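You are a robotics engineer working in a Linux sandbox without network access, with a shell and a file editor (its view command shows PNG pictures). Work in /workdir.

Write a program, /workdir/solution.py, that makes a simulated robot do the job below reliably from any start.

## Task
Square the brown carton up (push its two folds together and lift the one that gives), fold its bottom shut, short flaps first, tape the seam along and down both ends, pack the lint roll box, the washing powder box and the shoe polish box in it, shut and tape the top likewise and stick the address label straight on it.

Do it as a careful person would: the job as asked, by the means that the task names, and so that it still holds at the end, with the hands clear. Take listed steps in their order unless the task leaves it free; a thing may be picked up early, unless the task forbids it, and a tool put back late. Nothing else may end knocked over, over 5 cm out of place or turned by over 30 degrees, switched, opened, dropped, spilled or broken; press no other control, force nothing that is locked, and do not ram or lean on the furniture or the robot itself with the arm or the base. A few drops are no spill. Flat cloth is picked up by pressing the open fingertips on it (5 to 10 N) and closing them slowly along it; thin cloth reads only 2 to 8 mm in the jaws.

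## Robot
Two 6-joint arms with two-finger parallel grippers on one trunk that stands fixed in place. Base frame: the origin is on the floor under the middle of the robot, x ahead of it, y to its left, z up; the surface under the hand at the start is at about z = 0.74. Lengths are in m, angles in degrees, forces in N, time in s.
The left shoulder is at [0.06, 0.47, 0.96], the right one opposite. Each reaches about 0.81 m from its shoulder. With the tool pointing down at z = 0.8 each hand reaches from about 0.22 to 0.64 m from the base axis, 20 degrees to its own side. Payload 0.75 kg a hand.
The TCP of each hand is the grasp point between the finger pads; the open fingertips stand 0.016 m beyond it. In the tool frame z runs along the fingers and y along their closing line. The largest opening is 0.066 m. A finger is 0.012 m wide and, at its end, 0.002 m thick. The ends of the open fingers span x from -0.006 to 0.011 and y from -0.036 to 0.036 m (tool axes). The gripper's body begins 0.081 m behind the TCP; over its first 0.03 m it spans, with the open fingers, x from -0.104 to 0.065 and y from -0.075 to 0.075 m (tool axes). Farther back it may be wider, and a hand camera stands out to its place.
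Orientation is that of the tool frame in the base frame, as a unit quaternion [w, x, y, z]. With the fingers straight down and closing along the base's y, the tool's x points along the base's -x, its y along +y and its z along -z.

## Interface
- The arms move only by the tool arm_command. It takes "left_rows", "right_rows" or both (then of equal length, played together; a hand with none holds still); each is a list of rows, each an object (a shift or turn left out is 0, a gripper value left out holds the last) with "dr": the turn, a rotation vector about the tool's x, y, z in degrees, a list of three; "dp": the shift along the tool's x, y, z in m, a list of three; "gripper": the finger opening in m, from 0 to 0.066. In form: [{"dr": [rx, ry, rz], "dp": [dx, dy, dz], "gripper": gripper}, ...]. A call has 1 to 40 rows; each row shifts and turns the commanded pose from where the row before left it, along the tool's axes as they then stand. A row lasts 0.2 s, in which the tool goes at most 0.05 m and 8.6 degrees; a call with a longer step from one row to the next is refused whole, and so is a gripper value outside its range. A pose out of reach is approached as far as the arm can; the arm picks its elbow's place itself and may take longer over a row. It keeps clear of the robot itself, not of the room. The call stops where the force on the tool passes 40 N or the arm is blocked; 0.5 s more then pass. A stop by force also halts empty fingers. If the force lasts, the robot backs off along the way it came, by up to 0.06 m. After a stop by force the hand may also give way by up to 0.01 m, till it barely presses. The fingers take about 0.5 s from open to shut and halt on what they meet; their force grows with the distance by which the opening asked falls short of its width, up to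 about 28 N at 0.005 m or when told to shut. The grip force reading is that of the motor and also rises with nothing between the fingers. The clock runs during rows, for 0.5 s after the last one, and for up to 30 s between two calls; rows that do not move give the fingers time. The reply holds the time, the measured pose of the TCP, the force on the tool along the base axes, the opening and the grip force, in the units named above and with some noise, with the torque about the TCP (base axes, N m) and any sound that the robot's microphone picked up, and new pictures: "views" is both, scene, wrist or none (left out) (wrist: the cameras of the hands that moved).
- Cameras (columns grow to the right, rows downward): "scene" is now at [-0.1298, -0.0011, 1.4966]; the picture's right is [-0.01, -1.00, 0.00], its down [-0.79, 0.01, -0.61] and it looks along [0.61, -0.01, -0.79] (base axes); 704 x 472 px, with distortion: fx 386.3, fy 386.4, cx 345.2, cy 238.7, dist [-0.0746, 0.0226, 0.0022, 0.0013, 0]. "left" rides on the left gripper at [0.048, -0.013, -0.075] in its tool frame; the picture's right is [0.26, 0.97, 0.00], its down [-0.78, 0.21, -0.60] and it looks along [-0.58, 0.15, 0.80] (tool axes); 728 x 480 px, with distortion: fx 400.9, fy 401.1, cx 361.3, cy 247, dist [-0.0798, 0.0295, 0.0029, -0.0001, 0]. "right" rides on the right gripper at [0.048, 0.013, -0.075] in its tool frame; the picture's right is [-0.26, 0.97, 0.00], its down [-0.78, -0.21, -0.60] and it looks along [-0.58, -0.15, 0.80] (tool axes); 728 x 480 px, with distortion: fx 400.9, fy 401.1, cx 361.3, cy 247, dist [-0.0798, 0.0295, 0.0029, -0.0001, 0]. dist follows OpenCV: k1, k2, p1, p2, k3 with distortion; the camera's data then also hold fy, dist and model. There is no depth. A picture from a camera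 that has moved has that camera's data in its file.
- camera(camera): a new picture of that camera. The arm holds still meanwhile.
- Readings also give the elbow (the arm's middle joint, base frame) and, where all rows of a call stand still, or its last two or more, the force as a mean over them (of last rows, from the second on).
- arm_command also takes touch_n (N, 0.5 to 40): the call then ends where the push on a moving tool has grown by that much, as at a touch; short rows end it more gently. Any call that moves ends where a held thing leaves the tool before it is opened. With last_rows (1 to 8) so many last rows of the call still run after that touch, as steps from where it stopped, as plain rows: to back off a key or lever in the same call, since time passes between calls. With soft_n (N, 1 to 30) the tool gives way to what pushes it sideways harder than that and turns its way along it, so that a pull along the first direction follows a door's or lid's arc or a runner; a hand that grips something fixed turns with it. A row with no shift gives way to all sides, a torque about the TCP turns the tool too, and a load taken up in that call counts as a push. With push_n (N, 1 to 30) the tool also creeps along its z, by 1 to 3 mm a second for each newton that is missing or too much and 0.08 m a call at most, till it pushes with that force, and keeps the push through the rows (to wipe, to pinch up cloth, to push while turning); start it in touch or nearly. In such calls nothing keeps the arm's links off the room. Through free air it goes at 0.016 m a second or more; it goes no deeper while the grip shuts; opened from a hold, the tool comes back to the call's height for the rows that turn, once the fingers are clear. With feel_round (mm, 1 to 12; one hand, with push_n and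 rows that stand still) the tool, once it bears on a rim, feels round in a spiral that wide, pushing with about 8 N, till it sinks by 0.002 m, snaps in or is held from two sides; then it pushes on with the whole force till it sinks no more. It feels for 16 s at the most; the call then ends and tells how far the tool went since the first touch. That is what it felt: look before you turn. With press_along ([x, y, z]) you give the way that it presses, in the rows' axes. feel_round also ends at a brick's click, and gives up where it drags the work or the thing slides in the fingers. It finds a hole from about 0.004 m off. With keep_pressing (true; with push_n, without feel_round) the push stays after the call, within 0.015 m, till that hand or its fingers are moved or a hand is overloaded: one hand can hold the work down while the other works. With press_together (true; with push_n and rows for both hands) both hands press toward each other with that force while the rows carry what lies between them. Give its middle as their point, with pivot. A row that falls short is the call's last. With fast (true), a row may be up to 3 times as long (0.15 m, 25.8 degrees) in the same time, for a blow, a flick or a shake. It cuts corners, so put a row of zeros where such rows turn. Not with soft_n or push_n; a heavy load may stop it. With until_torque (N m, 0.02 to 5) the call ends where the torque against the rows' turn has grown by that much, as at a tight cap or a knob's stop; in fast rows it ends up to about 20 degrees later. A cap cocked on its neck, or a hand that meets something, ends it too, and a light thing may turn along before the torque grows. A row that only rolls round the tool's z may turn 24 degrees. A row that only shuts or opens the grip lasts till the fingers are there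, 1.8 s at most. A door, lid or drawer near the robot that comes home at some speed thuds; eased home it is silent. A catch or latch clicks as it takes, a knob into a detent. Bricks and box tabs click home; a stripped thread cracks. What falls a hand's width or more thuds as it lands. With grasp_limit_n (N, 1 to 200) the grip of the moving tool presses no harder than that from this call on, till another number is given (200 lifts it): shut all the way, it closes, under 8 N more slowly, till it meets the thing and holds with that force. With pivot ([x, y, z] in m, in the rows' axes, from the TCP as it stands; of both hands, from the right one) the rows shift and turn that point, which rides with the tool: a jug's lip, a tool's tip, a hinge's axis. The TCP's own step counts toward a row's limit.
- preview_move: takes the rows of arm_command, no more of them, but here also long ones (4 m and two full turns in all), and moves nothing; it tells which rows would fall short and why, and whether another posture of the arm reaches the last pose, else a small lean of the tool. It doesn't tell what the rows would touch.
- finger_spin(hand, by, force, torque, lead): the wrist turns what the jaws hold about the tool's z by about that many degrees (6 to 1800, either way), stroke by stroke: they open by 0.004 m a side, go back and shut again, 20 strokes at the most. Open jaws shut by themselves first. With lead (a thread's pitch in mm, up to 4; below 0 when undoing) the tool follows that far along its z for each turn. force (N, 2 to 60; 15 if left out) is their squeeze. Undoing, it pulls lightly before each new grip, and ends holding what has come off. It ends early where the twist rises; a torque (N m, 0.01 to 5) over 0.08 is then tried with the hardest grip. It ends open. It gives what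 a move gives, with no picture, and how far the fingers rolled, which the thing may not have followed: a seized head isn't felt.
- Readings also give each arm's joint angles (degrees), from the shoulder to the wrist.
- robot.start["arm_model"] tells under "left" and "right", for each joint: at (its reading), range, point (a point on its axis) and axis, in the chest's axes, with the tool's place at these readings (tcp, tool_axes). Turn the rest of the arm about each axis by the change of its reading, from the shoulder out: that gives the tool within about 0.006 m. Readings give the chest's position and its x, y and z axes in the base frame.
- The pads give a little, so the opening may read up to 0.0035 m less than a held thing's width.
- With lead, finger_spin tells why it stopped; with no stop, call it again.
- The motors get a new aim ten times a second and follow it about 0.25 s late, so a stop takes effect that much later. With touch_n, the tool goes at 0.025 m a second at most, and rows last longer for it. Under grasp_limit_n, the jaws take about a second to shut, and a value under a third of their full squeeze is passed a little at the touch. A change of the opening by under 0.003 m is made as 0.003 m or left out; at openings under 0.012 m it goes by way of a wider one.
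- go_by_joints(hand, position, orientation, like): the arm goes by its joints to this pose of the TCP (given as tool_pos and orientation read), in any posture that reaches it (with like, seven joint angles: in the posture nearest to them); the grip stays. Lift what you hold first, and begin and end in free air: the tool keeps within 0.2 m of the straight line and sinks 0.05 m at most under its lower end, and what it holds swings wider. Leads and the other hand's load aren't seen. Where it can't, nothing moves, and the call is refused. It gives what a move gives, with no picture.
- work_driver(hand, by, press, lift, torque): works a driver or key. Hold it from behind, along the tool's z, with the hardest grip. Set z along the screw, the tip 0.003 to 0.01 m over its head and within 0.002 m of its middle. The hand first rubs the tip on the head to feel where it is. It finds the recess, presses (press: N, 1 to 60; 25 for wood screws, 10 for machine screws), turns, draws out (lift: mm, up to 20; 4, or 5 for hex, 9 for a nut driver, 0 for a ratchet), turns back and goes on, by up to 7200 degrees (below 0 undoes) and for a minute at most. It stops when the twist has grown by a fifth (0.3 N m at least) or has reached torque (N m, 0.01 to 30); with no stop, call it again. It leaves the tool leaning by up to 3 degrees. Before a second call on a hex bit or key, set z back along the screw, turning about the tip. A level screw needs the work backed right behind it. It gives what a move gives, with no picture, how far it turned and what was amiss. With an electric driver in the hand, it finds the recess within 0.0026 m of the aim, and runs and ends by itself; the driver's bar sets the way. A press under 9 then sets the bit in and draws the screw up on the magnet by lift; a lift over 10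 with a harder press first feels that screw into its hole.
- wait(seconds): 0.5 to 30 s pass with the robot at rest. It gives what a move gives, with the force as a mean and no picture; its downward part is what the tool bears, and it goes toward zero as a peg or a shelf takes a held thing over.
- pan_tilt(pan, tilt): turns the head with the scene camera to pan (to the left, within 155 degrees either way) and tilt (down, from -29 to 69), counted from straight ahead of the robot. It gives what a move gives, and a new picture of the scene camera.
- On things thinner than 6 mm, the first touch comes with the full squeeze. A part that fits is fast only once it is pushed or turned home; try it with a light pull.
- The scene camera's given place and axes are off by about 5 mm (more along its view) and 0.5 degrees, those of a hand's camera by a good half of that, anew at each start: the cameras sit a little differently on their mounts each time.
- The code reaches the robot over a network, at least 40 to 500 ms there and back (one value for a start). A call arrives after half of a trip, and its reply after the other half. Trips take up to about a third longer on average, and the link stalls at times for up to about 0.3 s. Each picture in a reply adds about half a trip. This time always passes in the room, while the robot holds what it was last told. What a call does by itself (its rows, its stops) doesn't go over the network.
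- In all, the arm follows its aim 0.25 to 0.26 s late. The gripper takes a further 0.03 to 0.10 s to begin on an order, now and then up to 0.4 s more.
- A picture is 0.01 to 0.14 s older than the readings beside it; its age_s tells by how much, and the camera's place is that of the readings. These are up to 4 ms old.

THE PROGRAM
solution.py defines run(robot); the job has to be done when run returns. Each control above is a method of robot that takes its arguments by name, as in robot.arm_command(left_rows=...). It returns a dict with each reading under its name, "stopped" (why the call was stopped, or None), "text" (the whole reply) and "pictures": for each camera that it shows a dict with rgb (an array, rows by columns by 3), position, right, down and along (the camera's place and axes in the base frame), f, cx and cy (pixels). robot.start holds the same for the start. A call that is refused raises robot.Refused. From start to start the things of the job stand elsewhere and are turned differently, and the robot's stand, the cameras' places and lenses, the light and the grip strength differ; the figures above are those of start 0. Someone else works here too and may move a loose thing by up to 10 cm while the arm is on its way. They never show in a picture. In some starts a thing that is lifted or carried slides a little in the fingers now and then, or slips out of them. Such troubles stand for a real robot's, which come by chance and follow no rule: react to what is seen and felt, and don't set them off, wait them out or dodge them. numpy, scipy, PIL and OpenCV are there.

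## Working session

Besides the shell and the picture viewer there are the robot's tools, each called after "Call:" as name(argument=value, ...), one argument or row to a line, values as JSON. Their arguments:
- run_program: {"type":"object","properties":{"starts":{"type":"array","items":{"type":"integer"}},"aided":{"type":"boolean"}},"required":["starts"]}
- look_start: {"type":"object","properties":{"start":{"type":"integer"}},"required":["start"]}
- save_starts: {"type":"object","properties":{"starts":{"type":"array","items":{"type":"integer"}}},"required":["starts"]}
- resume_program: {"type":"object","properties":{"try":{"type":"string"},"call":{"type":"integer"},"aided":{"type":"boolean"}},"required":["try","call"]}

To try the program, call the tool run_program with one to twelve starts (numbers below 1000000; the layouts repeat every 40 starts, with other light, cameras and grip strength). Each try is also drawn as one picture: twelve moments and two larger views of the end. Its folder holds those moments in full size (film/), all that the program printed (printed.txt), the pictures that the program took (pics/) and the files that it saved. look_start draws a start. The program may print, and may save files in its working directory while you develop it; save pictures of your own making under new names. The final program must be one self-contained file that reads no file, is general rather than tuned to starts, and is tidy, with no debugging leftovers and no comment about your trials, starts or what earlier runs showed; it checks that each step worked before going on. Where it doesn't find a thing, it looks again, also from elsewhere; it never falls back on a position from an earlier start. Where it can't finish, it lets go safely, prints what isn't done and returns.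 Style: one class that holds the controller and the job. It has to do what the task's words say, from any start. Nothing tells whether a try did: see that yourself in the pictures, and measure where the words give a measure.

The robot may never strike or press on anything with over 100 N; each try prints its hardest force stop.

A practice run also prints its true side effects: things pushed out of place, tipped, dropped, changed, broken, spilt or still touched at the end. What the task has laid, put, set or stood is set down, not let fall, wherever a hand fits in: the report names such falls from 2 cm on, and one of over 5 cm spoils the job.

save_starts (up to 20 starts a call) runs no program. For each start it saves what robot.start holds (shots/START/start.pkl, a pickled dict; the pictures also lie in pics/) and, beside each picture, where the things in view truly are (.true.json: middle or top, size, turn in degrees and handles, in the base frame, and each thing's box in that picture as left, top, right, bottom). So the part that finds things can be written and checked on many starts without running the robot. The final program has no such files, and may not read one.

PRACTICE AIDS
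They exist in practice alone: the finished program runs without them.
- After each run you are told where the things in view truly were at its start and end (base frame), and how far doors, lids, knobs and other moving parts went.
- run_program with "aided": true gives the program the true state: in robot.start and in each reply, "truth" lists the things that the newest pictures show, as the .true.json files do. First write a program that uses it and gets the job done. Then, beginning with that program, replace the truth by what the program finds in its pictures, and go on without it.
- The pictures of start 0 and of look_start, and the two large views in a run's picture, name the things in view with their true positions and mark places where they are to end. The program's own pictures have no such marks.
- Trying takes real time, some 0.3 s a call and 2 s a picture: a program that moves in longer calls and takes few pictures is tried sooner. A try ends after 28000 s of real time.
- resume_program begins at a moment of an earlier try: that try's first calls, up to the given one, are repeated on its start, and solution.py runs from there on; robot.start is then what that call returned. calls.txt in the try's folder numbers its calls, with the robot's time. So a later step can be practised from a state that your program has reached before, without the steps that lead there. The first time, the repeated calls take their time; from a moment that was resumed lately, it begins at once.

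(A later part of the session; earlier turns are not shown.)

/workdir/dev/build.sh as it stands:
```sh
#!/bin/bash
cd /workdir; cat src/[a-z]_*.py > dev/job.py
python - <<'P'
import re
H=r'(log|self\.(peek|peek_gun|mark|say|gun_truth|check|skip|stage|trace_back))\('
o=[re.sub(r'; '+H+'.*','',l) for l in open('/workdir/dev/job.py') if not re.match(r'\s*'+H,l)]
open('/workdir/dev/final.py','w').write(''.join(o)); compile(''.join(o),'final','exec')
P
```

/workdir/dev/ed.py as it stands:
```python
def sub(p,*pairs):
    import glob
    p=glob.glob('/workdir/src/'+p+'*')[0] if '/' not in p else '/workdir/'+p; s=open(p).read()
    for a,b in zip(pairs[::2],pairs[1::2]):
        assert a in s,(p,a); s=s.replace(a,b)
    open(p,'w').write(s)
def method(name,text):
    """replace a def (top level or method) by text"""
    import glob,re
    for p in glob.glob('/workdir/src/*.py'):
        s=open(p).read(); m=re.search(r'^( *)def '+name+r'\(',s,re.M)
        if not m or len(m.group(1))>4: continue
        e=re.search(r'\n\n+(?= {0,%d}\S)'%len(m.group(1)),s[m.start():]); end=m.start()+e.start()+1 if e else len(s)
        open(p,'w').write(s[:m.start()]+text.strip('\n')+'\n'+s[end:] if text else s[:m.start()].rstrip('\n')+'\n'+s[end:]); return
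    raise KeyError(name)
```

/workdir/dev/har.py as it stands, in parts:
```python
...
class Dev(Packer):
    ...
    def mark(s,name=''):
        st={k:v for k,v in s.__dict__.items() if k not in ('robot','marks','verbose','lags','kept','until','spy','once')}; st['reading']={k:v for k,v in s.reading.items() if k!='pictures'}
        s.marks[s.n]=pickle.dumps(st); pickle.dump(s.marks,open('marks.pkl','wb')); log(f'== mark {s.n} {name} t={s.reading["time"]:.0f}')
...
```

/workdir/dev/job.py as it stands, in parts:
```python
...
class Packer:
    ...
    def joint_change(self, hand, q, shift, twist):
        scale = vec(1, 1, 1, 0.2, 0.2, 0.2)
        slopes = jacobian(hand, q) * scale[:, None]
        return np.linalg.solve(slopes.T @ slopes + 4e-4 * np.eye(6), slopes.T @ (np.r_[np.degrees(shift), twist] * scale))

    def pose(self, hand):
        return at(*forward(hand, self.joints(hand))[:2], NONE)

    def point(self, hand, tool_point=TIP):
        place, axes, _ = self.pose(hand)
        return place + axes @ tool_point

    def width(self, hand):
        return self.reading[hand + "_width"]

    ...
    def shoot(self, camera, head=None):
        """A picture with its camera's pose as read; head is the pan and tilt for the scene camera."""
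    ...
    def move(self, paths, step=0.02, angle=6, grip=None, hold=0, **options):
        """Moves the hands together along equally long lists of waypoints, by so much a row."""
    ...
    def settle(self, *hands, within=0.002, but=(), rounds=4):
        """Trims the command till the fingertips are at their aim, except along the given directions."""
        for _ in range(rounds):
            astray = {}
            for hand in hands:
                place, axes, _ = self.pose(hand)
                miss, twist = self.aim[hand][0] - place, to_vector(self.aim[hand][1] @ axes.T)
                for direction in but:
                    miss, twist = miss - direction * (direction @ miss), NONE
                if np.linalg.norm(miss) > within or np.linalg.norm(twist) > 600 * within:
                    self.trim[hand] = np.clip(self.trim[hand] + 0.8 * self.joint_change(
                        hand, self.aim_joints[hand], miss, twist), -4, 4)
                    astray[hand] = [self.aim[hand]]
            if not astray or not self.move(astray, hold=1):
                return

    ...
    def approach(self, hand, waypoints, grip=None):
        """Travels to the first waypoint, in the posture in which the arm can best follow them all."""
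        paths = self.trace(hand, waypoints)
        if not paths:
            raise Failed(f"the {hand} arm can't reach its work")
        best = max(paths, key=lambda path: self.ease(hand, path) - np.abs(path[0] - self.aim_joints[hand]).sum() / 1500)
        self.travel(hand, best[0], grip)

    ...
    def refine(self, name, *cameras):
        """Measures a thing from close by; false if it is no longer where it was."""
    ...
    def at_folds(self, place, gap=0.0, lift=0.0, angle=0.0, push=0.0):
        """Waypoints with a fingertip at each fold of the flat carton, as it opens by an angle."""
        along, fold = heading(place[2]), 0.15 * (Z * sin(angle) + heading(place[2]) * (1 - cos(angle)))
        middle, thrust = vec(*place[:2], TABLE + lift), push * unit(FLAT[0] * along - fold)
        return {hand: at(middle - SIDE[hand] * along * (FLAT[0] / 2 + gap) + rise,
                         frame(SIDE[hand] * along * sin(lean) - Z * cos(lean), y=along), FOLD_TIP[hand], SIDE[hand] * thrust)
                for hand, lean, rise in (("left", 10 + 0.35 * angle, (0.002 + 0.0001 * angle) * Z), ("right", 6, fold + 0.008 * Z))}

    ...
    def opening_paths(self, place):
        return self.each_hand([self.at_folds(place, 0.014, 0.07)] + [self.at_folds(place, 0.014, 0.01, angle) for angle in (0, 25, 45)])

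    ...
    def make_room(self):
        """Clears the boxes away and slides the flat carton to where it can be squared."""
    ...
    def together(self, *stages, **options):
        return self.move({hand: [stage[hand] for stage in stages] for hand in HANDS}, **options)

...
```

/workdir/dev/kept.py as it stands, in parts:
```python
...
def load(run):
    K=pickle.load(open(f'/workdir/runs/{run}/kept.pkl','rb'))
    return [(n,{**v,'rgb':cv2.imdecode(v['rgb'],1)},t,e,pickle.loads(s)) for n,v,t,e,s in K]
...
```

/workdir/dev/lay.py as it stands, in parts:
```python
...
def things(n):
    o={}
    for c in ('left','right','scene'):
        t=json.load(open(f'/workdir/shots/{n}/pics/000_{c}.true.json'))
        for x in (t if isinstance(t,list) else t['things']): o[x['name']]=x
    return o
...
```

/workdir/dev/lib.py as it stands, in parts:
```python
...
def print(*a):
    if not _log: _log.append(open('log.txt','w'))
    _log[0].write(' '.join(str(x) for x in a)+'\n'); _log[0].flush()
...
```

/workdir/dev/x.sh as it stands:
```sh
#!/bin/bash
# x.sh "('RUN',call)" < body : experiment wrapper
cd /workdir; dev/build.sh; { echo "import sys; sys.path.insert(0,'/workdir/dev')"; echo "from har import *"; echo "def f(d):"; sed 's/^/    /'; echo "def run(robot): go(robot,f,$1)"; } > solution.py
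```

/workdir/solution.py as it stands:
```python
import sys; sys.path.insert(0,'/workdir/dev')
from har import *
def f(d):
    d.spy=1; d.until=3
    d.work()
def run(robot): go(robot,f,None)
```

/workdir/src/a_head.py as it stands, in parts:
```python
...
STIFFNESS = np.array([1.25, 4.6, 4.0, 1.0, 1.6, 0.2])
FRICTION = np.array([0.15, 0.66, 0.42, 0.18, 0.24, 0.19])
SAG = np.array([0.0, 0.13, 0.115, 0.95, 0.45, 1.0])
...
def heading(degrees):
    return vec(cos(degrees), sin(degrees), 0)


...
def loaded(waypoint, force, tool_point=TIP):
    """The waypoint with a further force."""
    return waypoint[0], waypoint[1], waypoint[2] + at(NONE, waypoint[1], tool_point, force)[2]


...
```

```bash
cd /workdir; for s in 42 49 50 54; do echo "--- $s"; grep -vE "^refine (lint|wash|shoe)|carried" runs/153_start$s/log.txt | cut -c1-170 | head -40; done
```

```text
--- 42
err gun -2,-2,-0 labe -3,-4,-1 flat -8,-1,-0 lint -4,-2,2 wash -3,-1,-0 shoe -4,-2,3
== mark 86 STAGE1 t=126
#98 T box:[0.596, -0.27, 0.758] y145 t0 carton:[0.332, -0.04, 0.742] y-80 t0 lw=2
#117 T box:[0.64, -0.131, 0.76] y-68 t0 carton:[0.332, -0.04, 0.742] y-80 t0 lw=2
refine flat [ 0.345 -0.116 97.649] [ 0.005 -0.002 -2.963] 0.22769353444787344
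slid flat [  0.34   -0.114 100.612] [  0.4    -0.105 120.   ]
#134 T carton:[0.365, -0.038, 0.742] y-61 t0 lw=2
refine flat [  0.393  -0.106 118.975] [-0.    -0.001  0.5  ] 0.23398539624579764
lifts {'left': np.float64(-5.602137730498398e-05), 'right': np.float64(-0.002323730955556269)}
#157 T carton:[0.365, -0.036, 0.742] y-61 t0 lw=11
found tube [  0.365  -0.037 118.533   8.253] 0.3090119217891298
#163 T carton:[0.365, -0.036, 0.742] y-61 t0 lw=11
refine flat [  0.407  -0.108 120.8  ] [-0.004  0.002  1.672] 0.19009256759323256
slid flat [  0.411  -0.11  119.128] [  0.4    -0.105 120.   ]
#182 T carton:[0.36, -0.032, 0.742] y-60 t0 lw=3
refine flat [  0.391  -0.099 119.699] [-0.     0.     0.162] 0.24848857571367608
slid flat [  0.392  -0.099 119.537] [  0.4    -0.105 120.   ]
#200 T carton:[0.369, -0.038, 0.742] y-60 t0 lw=3
refine flat [  0.4    -0.105 119.807] [-0.    -0.    -0.286] 0.2402732116064966
lifts {'left': np.float64(-0.000162673051904429), 'right': np.float64(-0.006833022747267825)}
#221 l [0.309 0.053 0.75 ] e[-3  5 -5] F[-1  2  1] w0.000 q[59 36 97  1 36 88] r [ 0.486 -0.255  0.746] e[-1  3  0] F[-1 -1  2] w0.033 q[ 24  42  86   8  53 -10] stopped 
#222 l [0.311 0.051 0.751] e[-5  9 -5] F[-2  3  1] w0.000 q[59 35 99  0 32 88] r [ 0.491 -0.254  0.772] e[-16  20  49] F[-5 -2  1] w0.041 q[ 24  39  86   8  55 -10] stopp
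#223 T carton:[0.375, -0.042, 0.742] y-59 t0 lw=10
found tube [  0.373  -0.043 120.873   7.216] 0.31393054502365514
#229 T carton:[0.374, -0.042, 0.742] y-59 t0 lw=10
refine flat [  0.417  -0.108 121.723] [0. 0. 0.] 0.19883446956909412
slid flat [  0.417  -0.108 121.723] [  0.4    -0.105 120.   ]
#247 T carton:[0.361, -0.038, 0.742] y-61 t0 lw=2
refine flat [  0.39   -0.105 118.878] [ 0.    -0.     0.007] 0.23445418728625106
lifts {'left': np.float64(-0.00011545182973482677), 'right': np.float64(-0.006110727865444088)}
#265 l [0.3   0.057 0.744] e[0 3 0] F[-1  3  1] w0.000 q[60 36 98  0 35 88] r [ 0.473 -0.255  0.746] e[-1  0  0] F[-1 -2  2] w0.033 q[25 40 90  8 51 -9] stopped in row 6 
#266 l [0.303 0.052 0.75 ] e[-4  9 -3] F[-2  3  0] w0.000 q[ 59  35 100   1  31  88] r [ 0.479 -0.256  0.774] e[-16  19  47] F[-3 -2  2] w0.032 q[24 37 90  8 53 -9] stopp
#267 T carton:[0.365, -0.042, 0.742] y-60 t0 lw=10
found tube [  0.364  -0.043 119.484   7.354] 0.310823646743511
#273 T carton:[0.365, -0.042, 0.742] y-60 t0 lw=10
refine flat [  0.412  -0.115 119.425] [ 0.006 -0.006 -1.104] 0.1647571258235672
lifts {'left': np.float64(-0.00022995968426542564), 'right': np.float64(-0.005435576844697532)}
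#285 l [0.32  0.049 0.745] e[-1  0  0] F[-2  2  0] w0.000 q[58 39 93  1 38 86] r [ 0.496 -0.265  0.748] e[ 0  1 -1] F[-2 -1  0] w0.032 q[ 22  42  85   8  54 -11] stopped 
#287 T carton:[0.365, -0.042, 0.742] y-60 t0 lw=10
found tube [  0.387  -0.08  120.983   8.223] 0.3215215914541693
--- 49
err gun 8,2,0 labe 2,3,0 flat 3,-0,2 lint 3,4,0 wash 4,3,1 shoe 5,2,1
== mark 86 STAGE1 t=151
refine flat [ 0.296 -0.017 69.836] [ 0.001 -0.001  0.718] 0.2224560225962327
slid flat [ 0.294 -0.016 69.118] [ 0.34 -0.06 96.  ]
#110 T carton:[0.3, 0.021, 0.742] y-111 t0 lw=2
#119 r [ 0.233 -0.2    0.803] e[ 109 -321  274] F[1 1 3] w0.066 q[ 57  10 130   0  35   0] right hand out of reach, approached as far as the arm can: row 12 (row 12: the 
astray [ 57.497   9.795 129.816  -0.304  35.348   0.325] [ 58.63   10.546 130.033  -0.     34.421   0.   ]
#120 r [ 0.233 -0.2    0.802] e[0 0 0] F[1 0 4] w0.066 q[ 57  10 130   0  35   0] right hand out of reach, approached as far as the arm can: row 1 (row 1: the arm would m
astray [ 57.497   9.843 129.829  -0.307  35.287   0.33 ] [ 58.63   10.546 130.033  -0.     34.421   0.   ]
#121 r [ 0.233 -0.2    0.802] e[0 0 0] F[1 2 2] w0.066 q[ 57  10 130   0  35   0] right hand out of reach, approached as far as the arm can: row 1 (row 1: the arm would m
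astray [ 57.497   9.843 129.829  -0.307  35.287   0.33 ] [ 58.63   10.546 130.033  -0.     34.421   0.   ]
#122 r [ 0.233 -0.2    0.802] e[0 0 0] F[1 1 2] w0.066 q[ 57  10 130   0  35   0] right hand out of reach, approached as far as the arm can: row 1 (row 1: the arm would m
astray [ 57.497   9.843 129.829  -0.307  35.287   0.33 ] [ 58.63   10.546 130.033  -0.     34.421   0.   ]
Stopped: the right arm is held up on its way. Not done: square the carton up, stand it up
travel < approach < slide < make_room < square_up < work
#123 T box:[0.545, 0.121, 0.763] y88 t0 box:[0.552, 0.036, 0.76] y70 t0 box:[0.588, -0.129, 0.758] y-144 t0 carton:[0.3, 0.021, 0.742] y-111 t0 gun:[0.408, -0.361, 0.769]
== mark 123 FAILED t=239
--- 50
err gun 3,1,-0 labe -0,-0,-1 flat 1,-0,2 lint 0,2,2 wash -1,-0,-3 shoe 1,1,-2
== mark 86 STAGE1 t=147
#108 T box:[0.582, -0.258, 0.76] y139 t0 carton:[0.326, -0.072, 0.742] y-104 t0 lw=2
#128 T box:[0.64, 0.145, 0.763] y-111 t0 carton:[0.326, -0.072, 0.742] y-104 t0 lw=2
refine flat [ 0.309 -0.146 78.315] [0.    0.    0.084] 0.22018539732237932
slid flat [ 0.309 -0.146 78.231] [ 0.34  -0.045 84.   ]
#147 T carton:[0.326, -0.072, 0.742] y-104 t0 lw=2
refine flat [ 0.323 -0.059 79.365] [0.    0.    0.122] 0.22107994428267128
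slid flat [ 0.322 -0.059 79.243] [ 0.34  -0.075 96.   ]
#170 T carton:[0.326, -0.072, 0.742] y-104 t0 lw=2
refine flat [ 0.33  -0.071 92.414] [-0.003  0.002 -1.1  ] 0.21151298449662975
lifts {'left': np.float64(-0.0006146971626075377), 'right': np.float64(-0.0032349038863086488)}
#193 T carton:[0.329, 0.035, 0.742] y-89 t0 lw=2
found tube [ 0.334  0.035 92.771 -3.437] 0.26717539454613104
#199 T carton:[0.329, 0.035, 0.742] y-89 t0 lw=2
refine flat [ 0.33  -0.04  92.435] [-0.     0.     0.019] 0.2210505378336138
slid flat [ 0.33  -0.04  92.416] [ 0.34  -0.075 96.   ]
#218 T carton:[0.328, 0.023, 0.742] y-86 t0 lw=2
refine flat [ 0.333 -0.052 95.09 ] [ 0.    -0.     0.132] 0.22111687377086245
slid flat [ 0.332 -0.051 94.958] [ 0.34  -0.075 96.   ]
#240 T carton:[0.334, 0.0, 0.742] y-86 t0 lw=2
refine flat [ 0.337 -0.072 94.499] [0.    0.    0.148] 0.21296952227743673
lifts {'left': np.float64(-0.003185379702167703), 'right': np.float64(-0.004225050828437604)}
#262 T carton:[0.337, 0.002, 0.747] y-86 t1 lw=31
found tube [ 0.345  0.004 93.755  6.682] 0.3019438742001859
#268 T carton:[0.337, 0.002, 0.742] y-86 t0 lw=31
refine flat [ 0.355 -0.074 93.434] [ 0.001 -0.    -0.487] 0.17642032614559028
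lifts {'left': np.float64(-0.003170832524400981), 'right': np.float64(-0.004475982573881709)}
#282 T carton:[0.337, 0.002, 0.742] y-86 t0 lw=11
found tube [ 0.349  0.    93.515  4.707] 0.3001691370150533
#288 T carton:[0.337, 0.002, 0.742] y-86 t0 lw=11
refine flat [ 0.355 -0.073 93.846] [-0.     0.004  0.195] 0.180325041829348
lifts {'left': np.float64(-0.0029440136760849906), 'right': np.float64(-0.005382571739340092)}
#303 T carton:[0.337, 0.002, 0.742] y-86 t0 lw=11
found tube [ 0.353  0.003 93.896  4.001] 0.30506077354645567
#309 T carton:[0.337, 0.002, 0.742] y-86 t0 lw=11
refine flat [ 0.358 -0.071 94.576] [-0.001  0.003  0.296] 0.181624645796659
lifts {'left': np.float64(-0.0004943931136123254), 'right': np.float64(-0.004727162184378186)}
#327 T carton:[0.337, 0.002, 0.742] y-86 t0 lw=12
found tube [ 0.358  0.002 93.55   4.043] 0.298922936603302
--- 54
err gun 1,7,-0 labe -5,3,0 flat -5,5,1 lint -4,5,-1 wash -5,5,-0 shoe -3,4,2
== mark 86 STAGE1 t=126
#98 T box:[0.532, -0.322, 0.758] y137 t0 carton:[0.355, -0.045, 0.742] y-90 t0 lw=2
#116 T box:[0.607, -0.14, 0.76] y-69 t0 carton:[0.355, -0.045, 0.742] y-90 t0 lw=2
refine flat [ 0.35  -0.115 90.576] [-0.    -0.     0.041] 0.2118813378165805
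lifts {'left': np.float64(-0.004289923559107624), 'right': np.float64(-0.0004030063966061759)}
#138 T carton:[0.347, -0.076, 0.742] y-85 t0 lw=2
found tube [ 0.347 -0.073 96.243 -2.392] 0.2755343665522653
#144 T carton:[0.347, -0.076, 0.742] y-85 t0 lw=2
refine flat [ 0.35  -0.145 95.829] [ 0.001 -0.     0.045] 0.24166135421043347
slid flat [ 0.349 -0.145 95.784] [ 0.34  -0.105 96.   ]
#159 T carton:[0.338, -0.038, 0.742] y-84 t0 lw=2
refine flat [ 0.339 -0.108 96.319] [-0.    -0.001  0.27 ] 0.22217610778785357
lifts {'left': np.float64(-0.002873880509564832), 'right': np.float64(-0.0015479072602864186)}
#182 T carton:[0.337, -0.04, 0.742] y-84 t0 lw=2
found tube [ 0.339 -0.038 96.946 -3.864] 0.2793919896587708
#188 T carton:[0.337, -0.04, 0.742] y-84 t0 lw=2
refine flat [ 0.339 -0.11  96.677] [-0.001 -0.001  0.284] 0.21583818903187915
lifts {'left': np.float64(-0.003980906141754283), 'right': np.float64(-0.006305192808627624)}
#202 T carton:[0.338, -0.038, 0.742] y-85 t0 lw=12
found tube [ 0.346 -0.035 95.172  4.66 ] 0.3021334020266299
#208 T carton:[0.338, -0.038, 0.742] y-85 t0 lw=12
refine flat [ 0.353 -0.107 95.937] [-0.001  0.005  0.364] 0.18270145400253365
lifts {'left': np.float64(-0.0013498705228016678), 'right': np.float64(-0.003103869073092458)}
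#226 T carton:[0.338, -0.038, 0.742] y-85 t0 lw=8
found tube [  0.327  -0.073 100.649   3.769] 0.29967534569238913
#232 T carton:[0.338, -0.038, 0.742] y-85 t0 lw=8
refine flat [ 0.348 -0.15  98.849] [ 0.005 -0.003 -1.901] 0.23478554625885373
slid flat [  0.342  -0.148 100.751] [ 0.34  -0.105 96.   ]
#246 T carton:[0.338, -0.038, 0.742] y-85 t0 lw=3
refine flat [ 0.331 -0.102 96.116] [0.001 0.    0.223] 0.2278125671055101
slid flat [ 0.33  -0.102 95.893] [ 0.34  -0.105 96.   ]
#265 T carton:[0.338, -0.038, 0.742] y-85 t0 lw=3
refine flat [ 0.342 -0.105 96.811] [0.    0.    0.177] 0.22646502347822028
lifts {'left': np.float64(-0.004064953628535208), 'right': np.float64(5.592562607481533e-05)}
#288 T carton:[0.338, -0.048, 0.742] y-83 t0 lw=4
found tube [ 0.34  -0.045 97.991 -1.436] 0.2646370386837261
#294 T carton:[0.338, -0.048, 0.742] y-83 t0 lw=4
refine flat [ 0.345 -0.118 97.661] [ 0.001  0.    -0.299] 0.22977438999664523
lifts {'left': np.float64(0.002056479263313758), 'right': np.float64(-0.005456702064257635)}
```

```bash
cd /workdir; grep -h "stopped" runs/153_start*/log.txt | sed -E 's/ l \[.*\] stop/ stop/' | cut -c1-200; cat dev/sq.py | head -30; cat dev/crop.py; sed -n 150,158p runs/153_start42/calls.txt | cut -c1-150
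```

```text
#221 stopped in row 6 (right hand): the arm was blocked (hand on something outside); the commanded pose is now the measured one
#222 stopped in row 9 (right hand): the arm was blocked (hand on something outside); the commanded pose is now the measured one
#265 stopped in row 6 (right hand): the arm was blocked (hand on something outside); the commanded pose is now the measured one
#266 stopped in row 8 (right hand): the arm was blocked (hand on something outside); the commanded pose is now the measured one
#285 stopped in row 7 (right hand): the arm was blocked (hand on something outside); the commanded pose is now the measured one
#355 stopped in row 7 (right hand): the arm was blocked; the commanded pose is now the measured one
#356 stopped in row 9 (right hand): the arm was blocked; the commanded pose is now the measured one
#404 stopped in row 8 (right hand): the arm was blocked (hand on something outside); the commanded pose is now the measured one
#405 stopped in row 9 (right hand): the arm was blocked (hand on something outside); the commanded pose is now the measured one
import re,glob,sys
for f in sorted(glob.glob(f'/workdir/runs/{sys.argv[1]}*/log.txt')):
    s=open(f).read().replace('np.float64','')
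    for m in re.finditer(r"lifts \{'left': \((\S+)\), 'right': \((\S+)\)\}.*?span (\S+) (\S+) (\S+)\n[^\n]* t(\d+) lw=(\d+)(\ntube[^\n]*\n[^\n]* t(\d+) lw=(\d+))?",s,re.S):
        g=m.groups(); print(f[14:-8],f'L{float(g[0])*1000:.0f} R{float(g[1])*1000:.1f} span {float(g[2]):.3f} t{g[5]} lw{g[6]}',f'-> t{g[8]} lw{g[9]}' if g[7] else 'FAIL')
from off import *
import glob
run=sys.argv[1]; run=glob.glob(f'/workdir/runs/{run}*')[0].split('/')[-1]; K=load(run); z=float(sys.argv[3]) if len(sys.argv)>3 else 2
I=eval(sys.argv[2]) if sys.argv[2]!='all' else range(len(K)); ims=[]; r=int(sys.argv[5]) if len(sys.argv)>5 else 75
for i in I:
    n,v,t,e,s=K[i] if abs(i)<len(K) and sys.argv[2][0]!='(' else min(K,key=lambda k:abs(k[0]-i))
    if v['camera']!='scene': ims.append(cv2.resize(v['rgb'],None,fx=2*r*z/480,fy=2*r*z/480,interpolation=cv2.INTER_AREA)); continue
    c=s[0] if s[0] is not None else (.38,-.08); u=np.clip(project(v,vec(c[0],c[1],.85)).astype(int),r,(704-r,472-r))
    im=cv2.resize(v['rgb'][u[1]-r:u[1]+r,u[0]-r:u[0]+r],None,fx=z,fy=z,interpolation=cv2.INTER_CUBIC); cv2.putText(im,str(n),(3,14),0,.5,(0,255,255)); ims.append(im)
sheet(ims,int(sys.argv[4]) if len(sys.argv)>4 else 5)
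150 239.4 s arm_command
151 240.4 s arm_command
152 241.4 s arm_command
153 243.0 s arm_command
154 244.4 s arm_command
155 246.7 s arm_command
156 254.6 s arm_command
157 254.6 s camera
158 256.1 s arm_command
```

```bash
cd /workdir; python dev/sq.py '1[345]' | head -50; dev/x.sh None <<'E'
d.make_room(); d.mark('room')
before = d.things["flat"]
for hand, path in d.opening_paths(before).items(): d.approach(hand, path, FOLD_OPENING[hand])
d.refine("flat", "scene", *HANDS); d.say(); d.mark('hover')
place = d.things["flat"]; along=heading(place[2])
def show(tag):
    d.shoot('scene'); d.shoot('right'); c=d.truth['brown carton']; th=d.truth['left wall']['now']; a=heading(c['yaw']+180)
    o=[]
    for h in HANDS:
        p=d.point(h,FOLD_TIP[h])-vec(*c['centre'][:2],TABLE); e=(d.aim[h][0]-d.pose(h)[0])*1000; F=np.array(d.reading[h+'_force']); z=d.pose(h)[1][:,2]
        o.append(f"{h[0]} s{p@a*1000:.0f} t{p@np.cross(a,Z)*1000:.0f} z{p[2]*1000:.0f} e {e@a:.0f},{e[2]:.0f} F {F@a:.0f},{F[2]:.0f} lean{np.degrees(np.arcsin(z@a)):.0f} w{d.width(h)*1000:.0f}")
    log(tag,f"lw{th:.0f} tilt{c.get('tilt')} cz{(c['centre'][2]-TABLE)*1000:.0f} Cs{(-.112-.153*cos(th))*1000:.0f} Cz{153*sin(th):.0f}",*o)
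d.together(d.at_folds(place, 0.014, 0.01))
d.settle(*HANDS, within=0.0015)
d.move({hand: [loaded(low, -2 * Z)] for hand, low in d.at_folds(place, 0.014, -0.004).items()}, step=0.005, hold=2)
lifts = {hand: d.pose(hand)[0][2] - low[0][2] for hand, low in d.at_folds(place).items()}
lifts["left"] += 0.002
log(lifts); show('down')
def fold(stages, down=0.0):
    d.move({hand: [loaded(d.at_folds(place, 0, lifts[hand], *stage)[hand], -down * Z * (hand == "right")) for stage in stages] for hand in HANDS}, step=0.005, hold=1); show(stages)
fold([(0, 3)], 2)
fold([(0, 18)], 2)
for s in [(3,18),(6, 18), (9,18),(12, 18), (16,15),(20, 12), (30, 7), (45, 5), (30, 0)]: fold([s])
E
```

```text
130_start0 L1 R-3.3 span 0.357 t2 lw31 -> t5 lw94
130_start24 L-0 R-4.8 span 0.357 t2 lw32 -> t5 lw95
130_start36 L-1 R-4.3 span 0.359 t2 lw31 -> t6 lw96
130_start7 L-2 R-3.7 span 0.359 t2 lw32 -> t5 lw95
132_start0 L-0 R-3.1 span 0.357 t2 lw31 -> t6 lw94
132_start24 L-0 R-5.1 span 0.357 t2 lw32 -> t5 lw95
132_start36 L-1 R-4.6 span 0.359 t2 lw31 -> t6 lw96
132_start7 L1 R-3.9 span 0.357 t1 lw31 -> t5 lw97
133_start41 L-2 R-4.2 span 0.358 t2 lw31 -> t5 lw96
133_start72 L-1 R-4.0 span 0.356 t0 lw30 -> t2 lw92
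133_start79 L-1 R-4.6 span 0.358 t2 lw32 -> t5 lw95
134_start42 L-1 R-0.9 span 0.327 t0 lw2 FAIL
134_start42 L-1 R-5.9 span 0.356 t2 lw31 -> t6 lw96
134_start44 L-0 R-2.4 span 0.353 t1 lw33 -> t2 lw92
134_start7 L-3 R-3.9 span 0.359 t2 lw32 -> t5 lw95
134_start72 L-2 R-4.0 span 0.356 t0 lw32 -> t3 lw92
134_start79 L-0 R-2.9 span 0.356 t1 lw33 -> t4 lw96
142_start41 L-2 R-4.4 span 0.358 t2 lw31 -> t6 lw96
142_start45 L0 R-1.6 span 0.359 t2 lw29 -> t1 lw92
142_start46 L-2 R-4.8 span 0.359 t2 lw32 -> t6 lw96
142_start48 L0 R-4.8 span 0.356 t2 lw32 -> t5 lw97
142_start7 L-3 R-4.3 span 0.359 t2 lw32 -> t6 lw96
142_start72 L-3 R-5.3 span 0.356 t1 lw32 -> t5 lw94
152_start42 L-1 R-4.8 span 0.356 t2 lw33 -> t6 lw94
152_start50 L-3 R-0.9 span 0.335 t0 lw2 FAIL
152_start50 L-2 R-5.4 span 0.359 t3 lw33 -> t0 lw26
152_start51 L0 R-3.8 span 0.357 t2 lw33 -> t6 lw97
152_start52 L-1 R-4.4 span 0.357 t2 lw32 -> t6 lw96
152_start53 L-2 R-4.5 span 0.359 t2 lw32 -> t6 lw96
152_start54 L-4 R-0.5 span 0.336 t0 lw2 FAIL
152_start54 L-4 R-1.6 span 0.369 t12 lw2 FAIL
152_start54 L-2 R-6.2 span 0.357 t2 lw32 -> t6 lw95
152_start72 L-3 R-2.4 span 0.336 t0 lw2 FAIL
152_start72 L-2 R-5.3 span 0.356 t2 lw33 -> t5 lw95
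```

Call:
resume_program(
  try="153_start42",
  call=86,
  aided=true,
)

```text
start 42: the program ran to its end; ended at 362 s after 162 calls; force stops 1, the hardest at 40 N; side effects: none; picture: runs/154_start42/film.png
truly, at the start (base frame, m): brown carton middle [0.333, -0.04, 0.742], turned -79.0 degrees; lint roll box middle [0.531, 0.092, 0.763], turned -105.0 degrees; brown carton inside top [0.289, -0.048, 0.818], turned -79.0 degrees; washing powder box middle [0.551, -0.062, 0.76], turned -91.0 degrees; shoe polish box middle [0.542, -0.24, 0.758], turned -143.0 degrees; address label middle [0.355, 0.229, 0.815], turned -69.0 degrees; label feeder middle [0.38, 0.238, 0.777], turned -69.0 degrees; brown carton left wall middle [0.326, -0.006, 0.748], turned to 2.0 degrees (shut 90.0, open 0.0); brown carton left top flap middle [0.41, 0.01, 0.748], turned to 0.0 degrees (shut 90.0, open 0.0); brown carton left bottom flap middle [0.243, -0.021, 0.748], turned to 0.0 degrees (shut 90.0, open 0.0); brown carton front top flap middle [0.42, -0.023, 0.742], turned to 0.0 degrees (shut 90.0, open 0.0); brown carton back wall middle [0.361, -0.187, 0.751], turned to 178.0 degrees (shut 90.0, open 0.0); brown carton back bottom flap middle [0.273, -0.204, 0.751], turned to 0.0 degrees (shut 90.0, open 0.0); brown carton front bottom flap middle [0.245, -0.057, 0.742], turned to 0.0 degrees (shut 90.0, open 0.0); brown carton back top flap middle [0.448, -0.171, 0.751], turned to 0.0 degrees (shut 90.0, open 0.0); red tape gun middle [0.438, -0.385, 0.769], turned -5.0 degrees
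truly, at the end (base frame, m): brown carton middle [0.326, 0.013, 0.742], turned -58.0 degrees; lint roll box middle [0.531, 0.092, 0.763], turned -105.0 degrees; brown carton inside top [0.288, -0.011, 0.818], turned -58.0 degrees; washing powder box middle [0.637, -0.131, 0.76], turned -66.0 degrees; shoe polish box middle [0.597, -0.271, 0.758], turned 145.0 degrees; address label middle [0.355, 0.229, 0.815], turned -69.0 degrees; brown carton left wall middle [0.307, 0.042, 0.748], turned to 2.0 degrees (shut 90.0, open 0.0); brown carton left bottom flap middle [0.235, -0.003, 0.748], turned to 0.0 degrees (shut 90.0, open 0.0); brown carton left top flap middle [0.379, 0.088, 0.748], turned to 0.0 degrees (shut 90.0, open 0.0); brown carton front bottom flap middle [0.251, -0.035, 0.742], turned to 0.0 degrees (shut 90.0, open 0.0); brown carton front top flap middle [0.401, 0.06, 0.742], turned to 0.0 degrees (shut 90.0, open 0.0); brown carton right wall middle [0.425, -0.144, 0.744], turned to 2.0 degrees (shut 90.0, open 0.0); red tape gun middle [0.438, -0.385, 0.769], turned -5.0 degrees; brown carton right top flap middle [0.497, -0.098, 0.744], turned to 0.0 degrees (shut 90.0, open 0.0); brown carton back wall middle [0.406, -0.114, 0.751], turned to 178.0 degrees (shut 90.0, open 0.0); brown carton back bottom flap middle [0.331, -0.162, 0.751], turned to 0.0 degrees (shut 90.0, open 0.0)
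truly, parts that move: brown carton left wall turns from 90 (shut) to 0 (open) degrees: 2 at the start, 2 to 2 on the way, 2 at the end; brown carton left top flap turns from 90 (shut) to 0 (open) degrees: 0 at the start, 0 to 0 on the way, 0 at the end; brown carton left bottom flap turns from 90 (shut) to 0 (open) degrees: 0 at the start, 0 to 0 on the way, 0 at the end; brown carton front top flap turns from 90 (shut) to 0 (open) degrees: 0 at the start, 0 to 0 on the way, 0 at the end; brown carton back wall turns from 90 (shut) to 0 (open) degrees: 178 at the start, 178 to 178 on the way, 178 at the end; brown carton back bottom flap turns from 90 (shut) to 0 (open) degrees: 0 at the start, 0 to 0 on the way, 0 at the end; brown carton front bottom flap turns from 90 (shut) to 0 (open) degrees: 0 at the start, 0 to 0 on the way, 0 at the end; brown carton back top flap turns from 90 (shut) to 0 (open) degrees: 0 at the start, 0 to 0 on the way, 0 at the end
```

```bash
cd /workdir; tail -18 runs/154*/log.txt | cut -c1-200
```

```text
#194 T carton:[0.36, -0.042, 0.742] y-57 t0 lw=2
== mark 199 room t=322
refine flat [  0.393  -0.108 122.654] [-0.    -0.001  0.393] 0.24076518967057725
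#207 T carton:[0.36, -0.042, 0.742] y-57 t0 lw=2
== mark 207 hover t=334
{'left': np.float64(0.004439392626141124), 'right': np.float64(-0.005040419034515131)}
down lw2 tilt1 cz2 Cs-265 Cz5 l s125 t-10 z5 e 1,-6 F -2,2 lean-11 w0 r s-274 t-7 z3 e 0,1 F 0,2 lean6 w32
[(0, 3)] lw2 tilt2 cz4 Cs-265 Cz5 l s102 t-8 z19 e 7,-12 F 5,2 lean-12 w0 r s-268 t-12 z1 e 5,2 F -5,8 lean6 w31
[(0, 18)] lw2 tilt1 cz2 Cs-265 Cz5 l s25 t-5 z29 e 24,-22 F 4,0 lean-15 w0 r s-259 t-7 z2 e -62,1 F -1,1 lean8 w32
[(3, 18)] lw2 tilt0 cz0 Cs-265 Cz5 l s24 t-6 z25 e 24,-18 F -6,-3 lean-16 w0 r s-259 t-7 z6 e -63,4 F 1,-4 lean9 w32
[(6, 18)] lw2 tilt0 cz0 Cs-265 Cz5 l s20 t-7 z31 e 26,-24 F -8,-3 lean-18 w0 r s-258 t-8 z12 e -65,6 F 0,-4 lean9 w32
[(9, 18)] lw2 tilt0 cz0 Cs-265 Cz5 l s18 t-7 z34 e 28,-26 F -7,-2 lean-19 w0 r s-256 t-8 z20 e -65,6 F -0,-3 lean9 w32
[(12, 18)] lw2 tilt0 cz0 Cs-265 Cz5 l s18 t-8 z36 e 28,-28 F -7,-3 lean-20 w0 r s-255 t-8 z29 e -65,5 F -0,-3 lean9 w32
[(16, 15)] lw2 tilt0 cz0 Cs-265 Cz5 l s24 t-8 z33 e 23,-24 F -6,-3 lean-21 w0 r s-261 t-10 z37 e -56,7 F 0,-5 lean8 w32
[(20, 12)] lw2 tilt0 cz0 Cs-265 Cz5 l s27 t-9 z30 e 20,-21 F -6,-3 lean-21 w0 r s-271 t-10 z49 e -43,5 F -1,-3 lean8 w32
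[(30, 7)] lw2 tilt0 cz0 Cs-265 Cz5 l s35 t-9 z27 e 12,-17 F -7,-2 lean-23 w0 r s-278 t-7 z75 e -26,3 F -0,-4 lean7 w32
[(45, 5)] lw2 tilt0 cz0 Cs-265 Cz5 l s37 t-9 z26 e 10,-15 F -6,-3 lean-28 w0 r s-264 t-9 z106 e -16,3 F -0,-4 lean6 w32
[(30, 0)] lw2 tilt0 cz0 Cs-265 Cz5 l s45 t-10 z19 e 2,-9 F 5,1 lean-22 w0 r s-307 t-7 z77 e 3,1 F -0,2 lean6 w32
```

```bash
cd /workdir/dev; ls ../runs/15[234]*/lags.pkl ../runs/142*/lags.pkl | wc -l; cat > f1.py <<'E'
from off import *
import glob
S=[]
for f in sorted(glob.glob('../runs/15[23]*/lags.pkl')+glob.glob('../runs/142*/lags.pkl')):
    L=pickle.load(open(f,'rb')); o=[]
    for h in HANDS:
        R=[l for l in L if l[0]==h]
        F=[l for l in R if not l[5].any() and not l[4].any() and np.abs(l[2]).max()<3]
        E=np.array([l[2] for l in F]); D=np.array([l[3] for l in F])
        fr=[(np.median(E[D[:,j]>.99,j])-np.median(E[D[:,j]<-.99,j]))/2+FRICTION[j] for j in range(6)]
        bi=[(np.median(E[D[:,j]>.99,j])+np.median(E[D[:,j]<-.99,j]))/2 for j in range(6)]
        o.append(f"{h[0]} fr{np.round(fr,2)} b{np.round(bi[:5],1)}")
        i=0
        while i<len(R)-1:
            k=i
            while k+1<len(R) and np.abs(R[k+1][1]-R[i][1]).max()<1e-6 and not R[k+1][5].any() and np.abs(R[k+1][4]-R[k][4]).max()>0:
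                k+=1; S.append((k-i,R[i][3],R[k][4]-R[i][4],R[i][2]-R[k][2],R[i][2]))
            i=k+1
    print(f[8:-9],*o)
for j in range(5):
    x=np.array([(s[2][j]*np.sign(s[1][j]),s[3][j]*np.sign(s[1][j])) for s in S if abs(s[1][j])>.99])
    print(j,' '.join(f"{(a+b)/2:.1f}:{np.median(x[(x[:,0]>a)&(x[:,0]<=b),1]):.2f}({((x[:,0]>a)&(x[:,0]<=b)).sum()})" for a,b in zip(np.arange(-1.8,1.2,.3),np.arange(-1.5,1.5,.3)) if ((x[:,0]>a)&(x[:,0]<=b)).any()))
print(np.bincount([s[0] for s in S]))
E
python f1.py 2>&1 | cut -c1-220
```

```text
21
numpy/_core/fromnumeric.py:3860: RuntimeWarning: Mean of empty slice.
  return _methods._mean(a, axis=axis, dtype=dtype,
numpy/_core/_methods.py:144: RuntimeWarning: invalid value encountered in scalar divide
  ret = ret.dtype.type(ret / rcount)
142_start41 l fr[0.05 0.69 0.44 0.16 0.23 0.16] b[-0.   0.  -0.1  0.   0. ] r fr[0.08 0.68 0.4  0.07 0.23 0.06] b[-0.  0. -0.  0. -0.]
142_start42 l fr[ 0.03  0.65  0.44  0.12  0.14 -0.16] b[ 0.   0.2 -0.1 -0.  -0.1] r fr[0.03 0.68 0.38 0.09 0.13 0.22] b[-0.  -0.1  0.1 -0.1 -0.1]
142_start45 l fr[0.06 0.78 0.43 0.11 0.14 0.15] b[-0.  -0.  -0.1  0.  -0. ] r fr[0.05 0.68 0.35 0.12 0.15 0.17] b[-0.   0.1 -0.  -0.1 -0. ]
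142_start46 l fr[0.06 0.71 0.3  0.12 0.18 0.07] b[ 0.   0.  -0.1  0.   0. ] r fr[0.05 0.64 0.44 0.08 0.18 0.11] b[ 0.   0.1 -0.1  0.   0. ]
142_start48 l fr[0.09 0.62 0.3  0.17 0.13 0.16] b[-0.  0.  0.  0. -0.] r fr[0.04 0.61 0.54 0.05 0.18 0.08] b[ 0.   0.1 -0.1 -0.  -0. ]
142_start49 l fr[0.08 0.43 0.18 0.13 0.08 0.01] b[ 0.   0.1  0.1  0.  -0. ] r fr[0.11 0.59 0.19 0.16 0.19 0.19] b[ 0.1  0.1  0.1 -0.1  0. ]
142_start7 l fr[0.01 0.73 0.29 0.17 0.09 0.17] b[-0. -0. -0.  0.  0.] r fr[0.08 0.62 0.43 0.13 0.18 0.14] b[ 0.   0.  -0.1  0.   0. ]
142_start72 l fr[0.02 0.64 0.46 0.31 0.14 0.1 ] b[-0.   0.1 -0.  -0.1 -0. ] r fr[0.15 0.56 0.41 0.09 0.27 0.21] b[-0.1  0.1 -0.   0.   0. ]
152_start42 l fr[0.04 0.62 0.29 0.04 0.08 0.13] b[-0.   0.1  0.1  0.1 -0.2] r fr[0.1  0.61 0.42 0.18 0.15 0.16] b[-0.1  0.   0.   0.  -0. ]
152_start49 l fr[0.06 0.66 0.4  0.05 0.03  nan] b[-0.   0.2 -0.1  0.1  0.1] r fr[0.17 0.6  0.46 0.07 0.23 0.07] b[-0.  -0.  -0.   0.1 -0. ]
152_start50 l fr[0.   0.62 0.42 0.17 0.18 0.11] b[-0.   0.2 -0.1  0.   0. ] r fr[0.01 0.52 0.26 0.06 0.1  0.13] b[ 0.1  0.1  0.   0.1 -0.1]
152_start51 l fr[0.05 0.73 0.41 0.16 0.29 0.1 ] b[-0.1  0.  -0.1  0.1  0.1] r fr[-0.    0.67  0.41  0.09  0.18  0.12] b[ 0.   0.1 -0.1 -0.  -0. ]
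152_start52 l fr[0.06 0.7  0.41 0.23 0.18 0.27] b[-0.  -0.  -0.1  0.  -0. ] r fr[0.04 0.67 0.38 0.14 0.19 0.14] b[-0.   0.  -0.1 -0.  -0. ]
152_start53 l fr[0.03 0.75 0.42 0.13 0.08 0.18] b[-0.  -0.  -0.   0.1  0.1] r fr[0.11 0.66 0.43 0.08 0.18 0.22] b[ 0.   0.  -0.1  0.   0. ]
152_start54 l fr[ 0.15  0.64  0.6  -0.03  0.11  0.2 ] b[ 0.   0.2  0.1 -0.   0. ] r fr[0.09 0.38 0.29 0.27 0.16 0.18] b[ 0.   0.3  0.  -0.2 -0. ]
152_start72 l fr[0.07 0.6  0.34 0.16 0.14 0.05] b[-0.   0.1 -0.1 -0.1  0.1] r fr[0.14 0.59 0.36 0.1  0.22 0.13] b[-0.   0.1 -0.  -0.  -0. ]
153_start42 l fr[-0.04  0.49  0.39  0.1   0.24  0.09] b[ 0.1  0.2 -0.1 -0.1  0.1] r fr[0.05 0.65 0.34 0.12 0.11 0.13] b[ 0.   0.3 -0.1 -0.1  0.1]
153_start49 l fr[0.13 0.54 0.41 0.11 0.14  nan] b[-0.1  0.1  0.1  0.  -0. ] r fr[0.26 0.78 0.46 0.08 0.45 0.05] b[ 0.2  0.3  0.1  0.1 -0.1]
153_start50 l fr[0.05 0.57 0.38 0.12 0.12 0.07] b[ 0.   0.2 -0.1  0.   0.1] r fr[0.07 0.5  0.27 0.08 0.17 0.08] b[-0.   0.2 -0.1  0.1  0.1]
153_start54 l fr[0.08 0.64 0.51 0.11 0.14 0.03] b[ 0.   0.   0.1  0.  -0. ] r fr[0.04 0.57 0.28 0.02 0.12 0.16] b[ 0.   0.1 -0.   0.1 -0. ]
0 -1.4:-0.88(1) -1.0:-1.30(1) -0.7:-0.63(4) -0.4:-0.21(73) -0.1:-0.01(374) 0.2:0.08(158) 0.5:0.19(12) 0.8:-0.17(5) 1.1:-0.19(2)
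1 -1.6:-1.34(1) -1.4:-0.54(5) -1.0:-0.05(23) -0.7:0.02(47) -0.4:0.03(111) -0.1:0.07(293) 0.2:0.29(277) 0.5:0.50(114) 0.8:1.04(23) 1.1:1.18(10)
2 -1.6:-0.43(2) -1.4:-1.12(9) -1.0:-0.55(36) -0.7:-0.28(107) -0.4:-0.02(182) -0.1:0.06(237) 0.2:0.28(132) 0.5:0.60(65) 0.8:0.82(18) 1.1:1.28(15)
3 -1.4:0.09(1) -1.0:-0.21(5) -0.7:-0.23(21) -0.4:-0.26(142) -0.1:-0.00(389) 0.2:0.18(204) 0.5:0.69(36) 0.8:1.22(8) 1.1:2.13(5)
4 -1.6:-0.90(2) -1.4:-0.62(4) -1.0:-0.56(9) -0.7:-0.43(49) -0.4:-0.25(228) -0.1:0.02(376) 0.2:0.32(189) 0.5:0.66(51) 0.8:1.29(8) 1.1:1.36(4)
[  0 495 258 175 115]
```

```bash
cd /workdir; cat > tmp/e1.py <<'E'
import sys; sys.path.insert(0,'/workdir/dev')
from ed import *
sub('d_','''                    self.trim[hand] = np.clip(self.trim[hand] + 0.8 * self.joint_change(
                        hand, self.aim_joints[hand], miss, twist), -4, 4)
''','''                    change = self.joint_change(hand, self.aim_joints[hand], miss, twist)
                    turning_back = change * np.sign(self.drag[hand]) < -0.1
                    self.drag[hand] = np.where(turning_back, 0.35 * np.sign(change), self.drag[hand])
                    self.trim[hand] = np.clip(self.trim[hand] + 0.8 * change, -4, 4)
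''')
sub('a_','FRICTION = np.array([0.15, 0.66, 0.42, 0.18, 0.24, 0.19])','FRICTION = np.array([0.1, 0.66, 0.4, 0.14, 0.18, 0.15])')
E
python tmp/e1.py; dev/build.sh; sed -i -e "s/^    d.make_room.*//; s/^    for hand, path in d.opening_paths.*//; s/^    d.refine(.*//; s/-2 \* Z)\] for hand, low in d.at_folds(place, 0.014, -0.004)/-2 * Z)] for hand, low in d.at_folds(place, 0.014, -0.008)/" solution.py; cp solution.py tmp/exp_open.py
```

```text
(no output)
```

Call:
resume_program(
  try="154_start42",
  call=207,
  aided=true,
)

```text
start 42: the program ran to its end; ended at 363 s after 41 calls; force stops 1, the hardest at 40 N; side effects: none; picture: runs/155_start42/film.png
truly, at the start (base frame, m): brown carton middle [0.333, -0.04, 0.742], turned -79.0 degrees; lint roll box middle [0.531, 0.092, 0.763], turned -105.0 degrees; brown carton inside top [0.289, -0.048, 0.818], turned -79.0 degrees; washing powder box middle [0.551, -0.062, 0.76], turned -91.0 degrees; shoe polish box middle [0.542, -0.24, 0.758], turned -143.0 degrees; address label middle [0.355, 0.229, 0.815], turned -69.0 degrees; label feeder middle [0.38, 0.238, 0.777], turned -69.0 degrees; brown carton left wall middle [0.326, -0.006, 0.748], turned to 2.0 degrees (shut 90.0, open 0.0); brown carton left top flap middle [0.41, 0.01, 0.748], turned to 0.0 degrees (shut 90.0, open 0.0); brown carton left bottom flap middle [0.243, -0.021, 0.748], turned to 0.0 degrees (shut 90.0, open 0.0); brown carton front top flap middle [0.42, -0.023, 0.742], turned to 0.0 degrees (shut 90.0, open 0.0); brown carton back wall middle [0.361, -0.187, 0.751], turned to 178.0 degrees (shut 90.0, open 0.0); brown carton back bottom flap middle [0.273, -0.204, 0.751], turned to 0.0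 degrees (shut 90.0, open 0.0); brown carton front bottom flap middle [0.245, -0.057, 0.742], turned to 0.0 degrees (shut 90.0, open 0.0); brown carton back top flap middle [0.448, -0.171, 0.751], turned to 0.0 degrees (shut 90.0, open 0.0); red tape gun middle [0.438, -0.385, 0.769], turned -5.0 degrees
truly, at the end (base frame, m): lint roll box middle [0.531, 0.092, 0.763], turned -105.0 degrees; brown carton inside top [0.321, -0.067, 0.818], turned -57.0 degrees; washing powder box middle [0.637, -0.131, 0.76], turned -66.0 degrees; shoe polish box middle [0.597, -0.271, 0.758], turned 145.0 degrees; address label middle [0.355, 0.229, 0.815], turned -69.0 degrees; brown carton left wall middle [0.338, -0.011, 0.763], turned to 13.2 degrees (shut 90.0, open 0.0); brown carton back wall middle [0.438, -0.164, 0.78], turned to 166.8 degrees (shut 90.0, open 0.0); brown carton left bottom flap middle [0.267, -0.058, 0.763], turned to 0.0 degrees (shut 90.0, open 0.0); brown carton left top flap middle [0.409, 0.036, 0.763], turned to 0.0 degrees (shut 90.0, open 0.0); brown carton right bottom flap middle [0.388, -0.242, 0.759], turned to -0.0 degrees (shut 90.0, open 0.0); brown carton back bottom flap middle [0.364, -0.213, 0.78], turned to 0.0 degrees (shut 90.0, open 0.0); brown carton back top flap middle [0.513, -0.116, 0.78], turned to -0.0 degrees (shut 90.0, open 0.0); brown carton front bottom flap middle [0.284, -0.091, 0.742], turned to 0.4 degrees (shut 90.0, open 0.0); brown carton front top flap middle [0.433, 0.006, 0.742], turned to 0.1 degrees (shut 90.0, open 0.0); red tape gun middle [0.438, -0.385, 0.769], turned -5.0 degrees; label feeder middle [0.38, 0.238, 0.777], turned -69.0 degrees
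truly, parts that move: brown carton left wall turns from 90 (shut) to 0 (open) degrees: 2 at the start, 2 to 45.1 on the way, 13.2 at the end; brown carton left top flap turns from 90 (shut) to 0 (open) degrees: 0 at the start, 0 to 0 on the way, 0 at the end; brown carton left bottom flap turns from 90 (shut) to 0 (open) degrees: 0 at the start, 0 to 0 on the way, 0 at the end; brown carton front top flap turns from 90 (shut) to 0 (open) degrees: 0 at the start, 0 to 0.1 on the way, 0.1 at the end; brown carton back wall turns from 90 (shut) to 0 (open) degrees: 178 at the start, 134.9 to 178 on the way, 166.8 at the end; brown carton back bottom flap turns from 90 (shut) to 0 (open) degrees: 0 at the start, 0 to 0 on the way, 0 at the end; brown carton front bottom flap turns from 90 (shut) to 0 (open) degrees: 0 at the start, 0 to 0.4 on the way, 0.4 at the end; brown carton back top flap turns from 90 (shut) to 0 (open) degrees: 0 at the start, 0 to 0 on the way, -0 at the end
```

```bash
cd /workdir; tail -15 runs/155*/log.txt | cut -c1-200; grep -E "flat|^#" runs/154*/log.txt | cut -c1-130 | head -30
```

```text
resumed /workdir/runs/154_start42/log.txt 207
{'left': np.float64(-0.00018485789115419045), 'right': np.float64(-0.00691124442310187)}
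down lw2 tilt0 cz0 Cs-265 Cz5 l s124 t-8 z-0 e 3,-6 F 1,3 lean-11 w0 r s-273 t-11 z1 e -0,-1 F -0,12 lean6 w32
[(0, 3)] lw2 tilt0 cz0 Cs-265 Cz5 l s111 t-8 z8 e 1,-7 F 10,1 lean-11 w0 r s-271 t-11 z1 e 12,-0 F -6,8 lean6 w31
[(0, 18)] lw2 tilt0 cz0 Cs-265 Cz5 l s108 t-9 z10 e 5,-8 F 24,4 lean-11 w0 r s-258 t-9 z1 e -1,-0 F -19,9 lean6 w36
[(3, 18)] lw2 tilt0 cz0 Cs-265 Cz5 l s106 t-8 z8 e 6,-6 F 14,-1 lean-12 w0 r s-259 t-13 z3 e -0,6 F -21,-3 lean7 w37
[(6, 18)] lw4 tilt0 cz0 Cs-265 Cz10 l s107 t-7 z5 e 6,-3 F 9,-5 lean-13 w0 r s-258 t-14 z10 e 0,7 F -19,-4 lean7 w37
[(9, 18)] lw8 tilt0 cz0 Cs-264 Cz20 l s106 t-7 z8 e 6,-5 F 9,-7 lean-14 w0 r s-258 t-14 z19 e 1,5 F -19,-2 lean7 w37
[(12, 18)] lw11 tilt0 cz0 Cs-262 Cz30 l s106 t-8 z9 e 7,-6 F 9,-6 lean-16 w0 r s-258 t-14 z27 e 2,5 F -18,-2 lean7 w36
[(16, 15)] lw16 tilt0 cz0 Cs-259 Cz41 l s105 t-7 z9 e 7,-6 F 6,-5 lean-17 w0 r s-256 t-13 z38 e 3,4 F -15,-1 lean7 w36
[(20, 12)] lw20 tilt1 cz2 Cs-256 Cz51 l s110 t-11 z9 e 6,-5 F 4,-6 lean-18 w0 r s-249 t-6 z48 e 3,4 F -13,-1 lean7 w35
[(30, 7)] lw30 tilt2 cz3 Cs-244 Cz78 l s111 t-10 z11 e 4,-6 F -1,-6 lean-21 w0 r s-239 t-6 z73 e 2,3 F -7,-4 lean7 w34
[(45, 5)] lw45 tilt2 cz3 Cs-220 Cz108 l s111 t-11 z12 e 2,-5 F -1,-6 lean-27 w0 r s-217 t-7 z104 e 2,3 F -5,-2 lean6 w34
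[(30, 0)] lw13 tilt2 cz3 Cs-261 Cz35 l s111 t-12 z13 e 2,-9 F 5,2 lean-21 w0 r s-241 t-7 z75 e 2,1 F -0,2 lean6 w32
#99 T box:[0.597, -0.271, 0.758] y145 t0 carton:[0.333, -0.04, 0.742] y-79 t0 lw=2
#116 r [ 0.543 -0.054  0.781] e[ -6  -6 -22] F[-3 -3  7] w0.066 q[ 47  57  52 -24  54  58] stopped in row 2 (right hand): the forc
#137 T box:[0.637, -0.131, 0.76] y-66 t0 carton:[0.333, -0.04, 0.742] y-79 t0 lw=2
refine flat [ 0.345 -0.115 98.504] [ 0.005 -0.002 -2.107] 0.22918405065053274
slid flat [  0.34   -0.114 100.612] [  0.4    -0.105 120.   ]
#155 T carton:[0.34, -0.048, 0.742] y-78 t0 lw=2
refine flat [ 0.354 -0.123 99.714] [ 0.005 -0.002 -2.079] 0.24081499338421147
slid flat [  0.349  -0.122 101.793] [  0.4    -0.105 120.   ]
#173 T carton:[0.359, -0.039, 0.742] y-63 t0 lw=2
refine flat [  0.386  -0.108 116.502] [ 0.    -0.     0.203] 0.2528983448780341
slid flat [  0.386  -0.108 116.299] [  0.4    -0.105 120.   ]
#194 T carton:[0.36, -0.042, 0.742] y-57 t0 lw=2
refine flat [  0.393  -0.108 122.654] [-0.    -0.001  0.393] 0.24076518967057725
#207 T carton:[0.36, -0.042, 0.742] y-57 t0 lw=2
```

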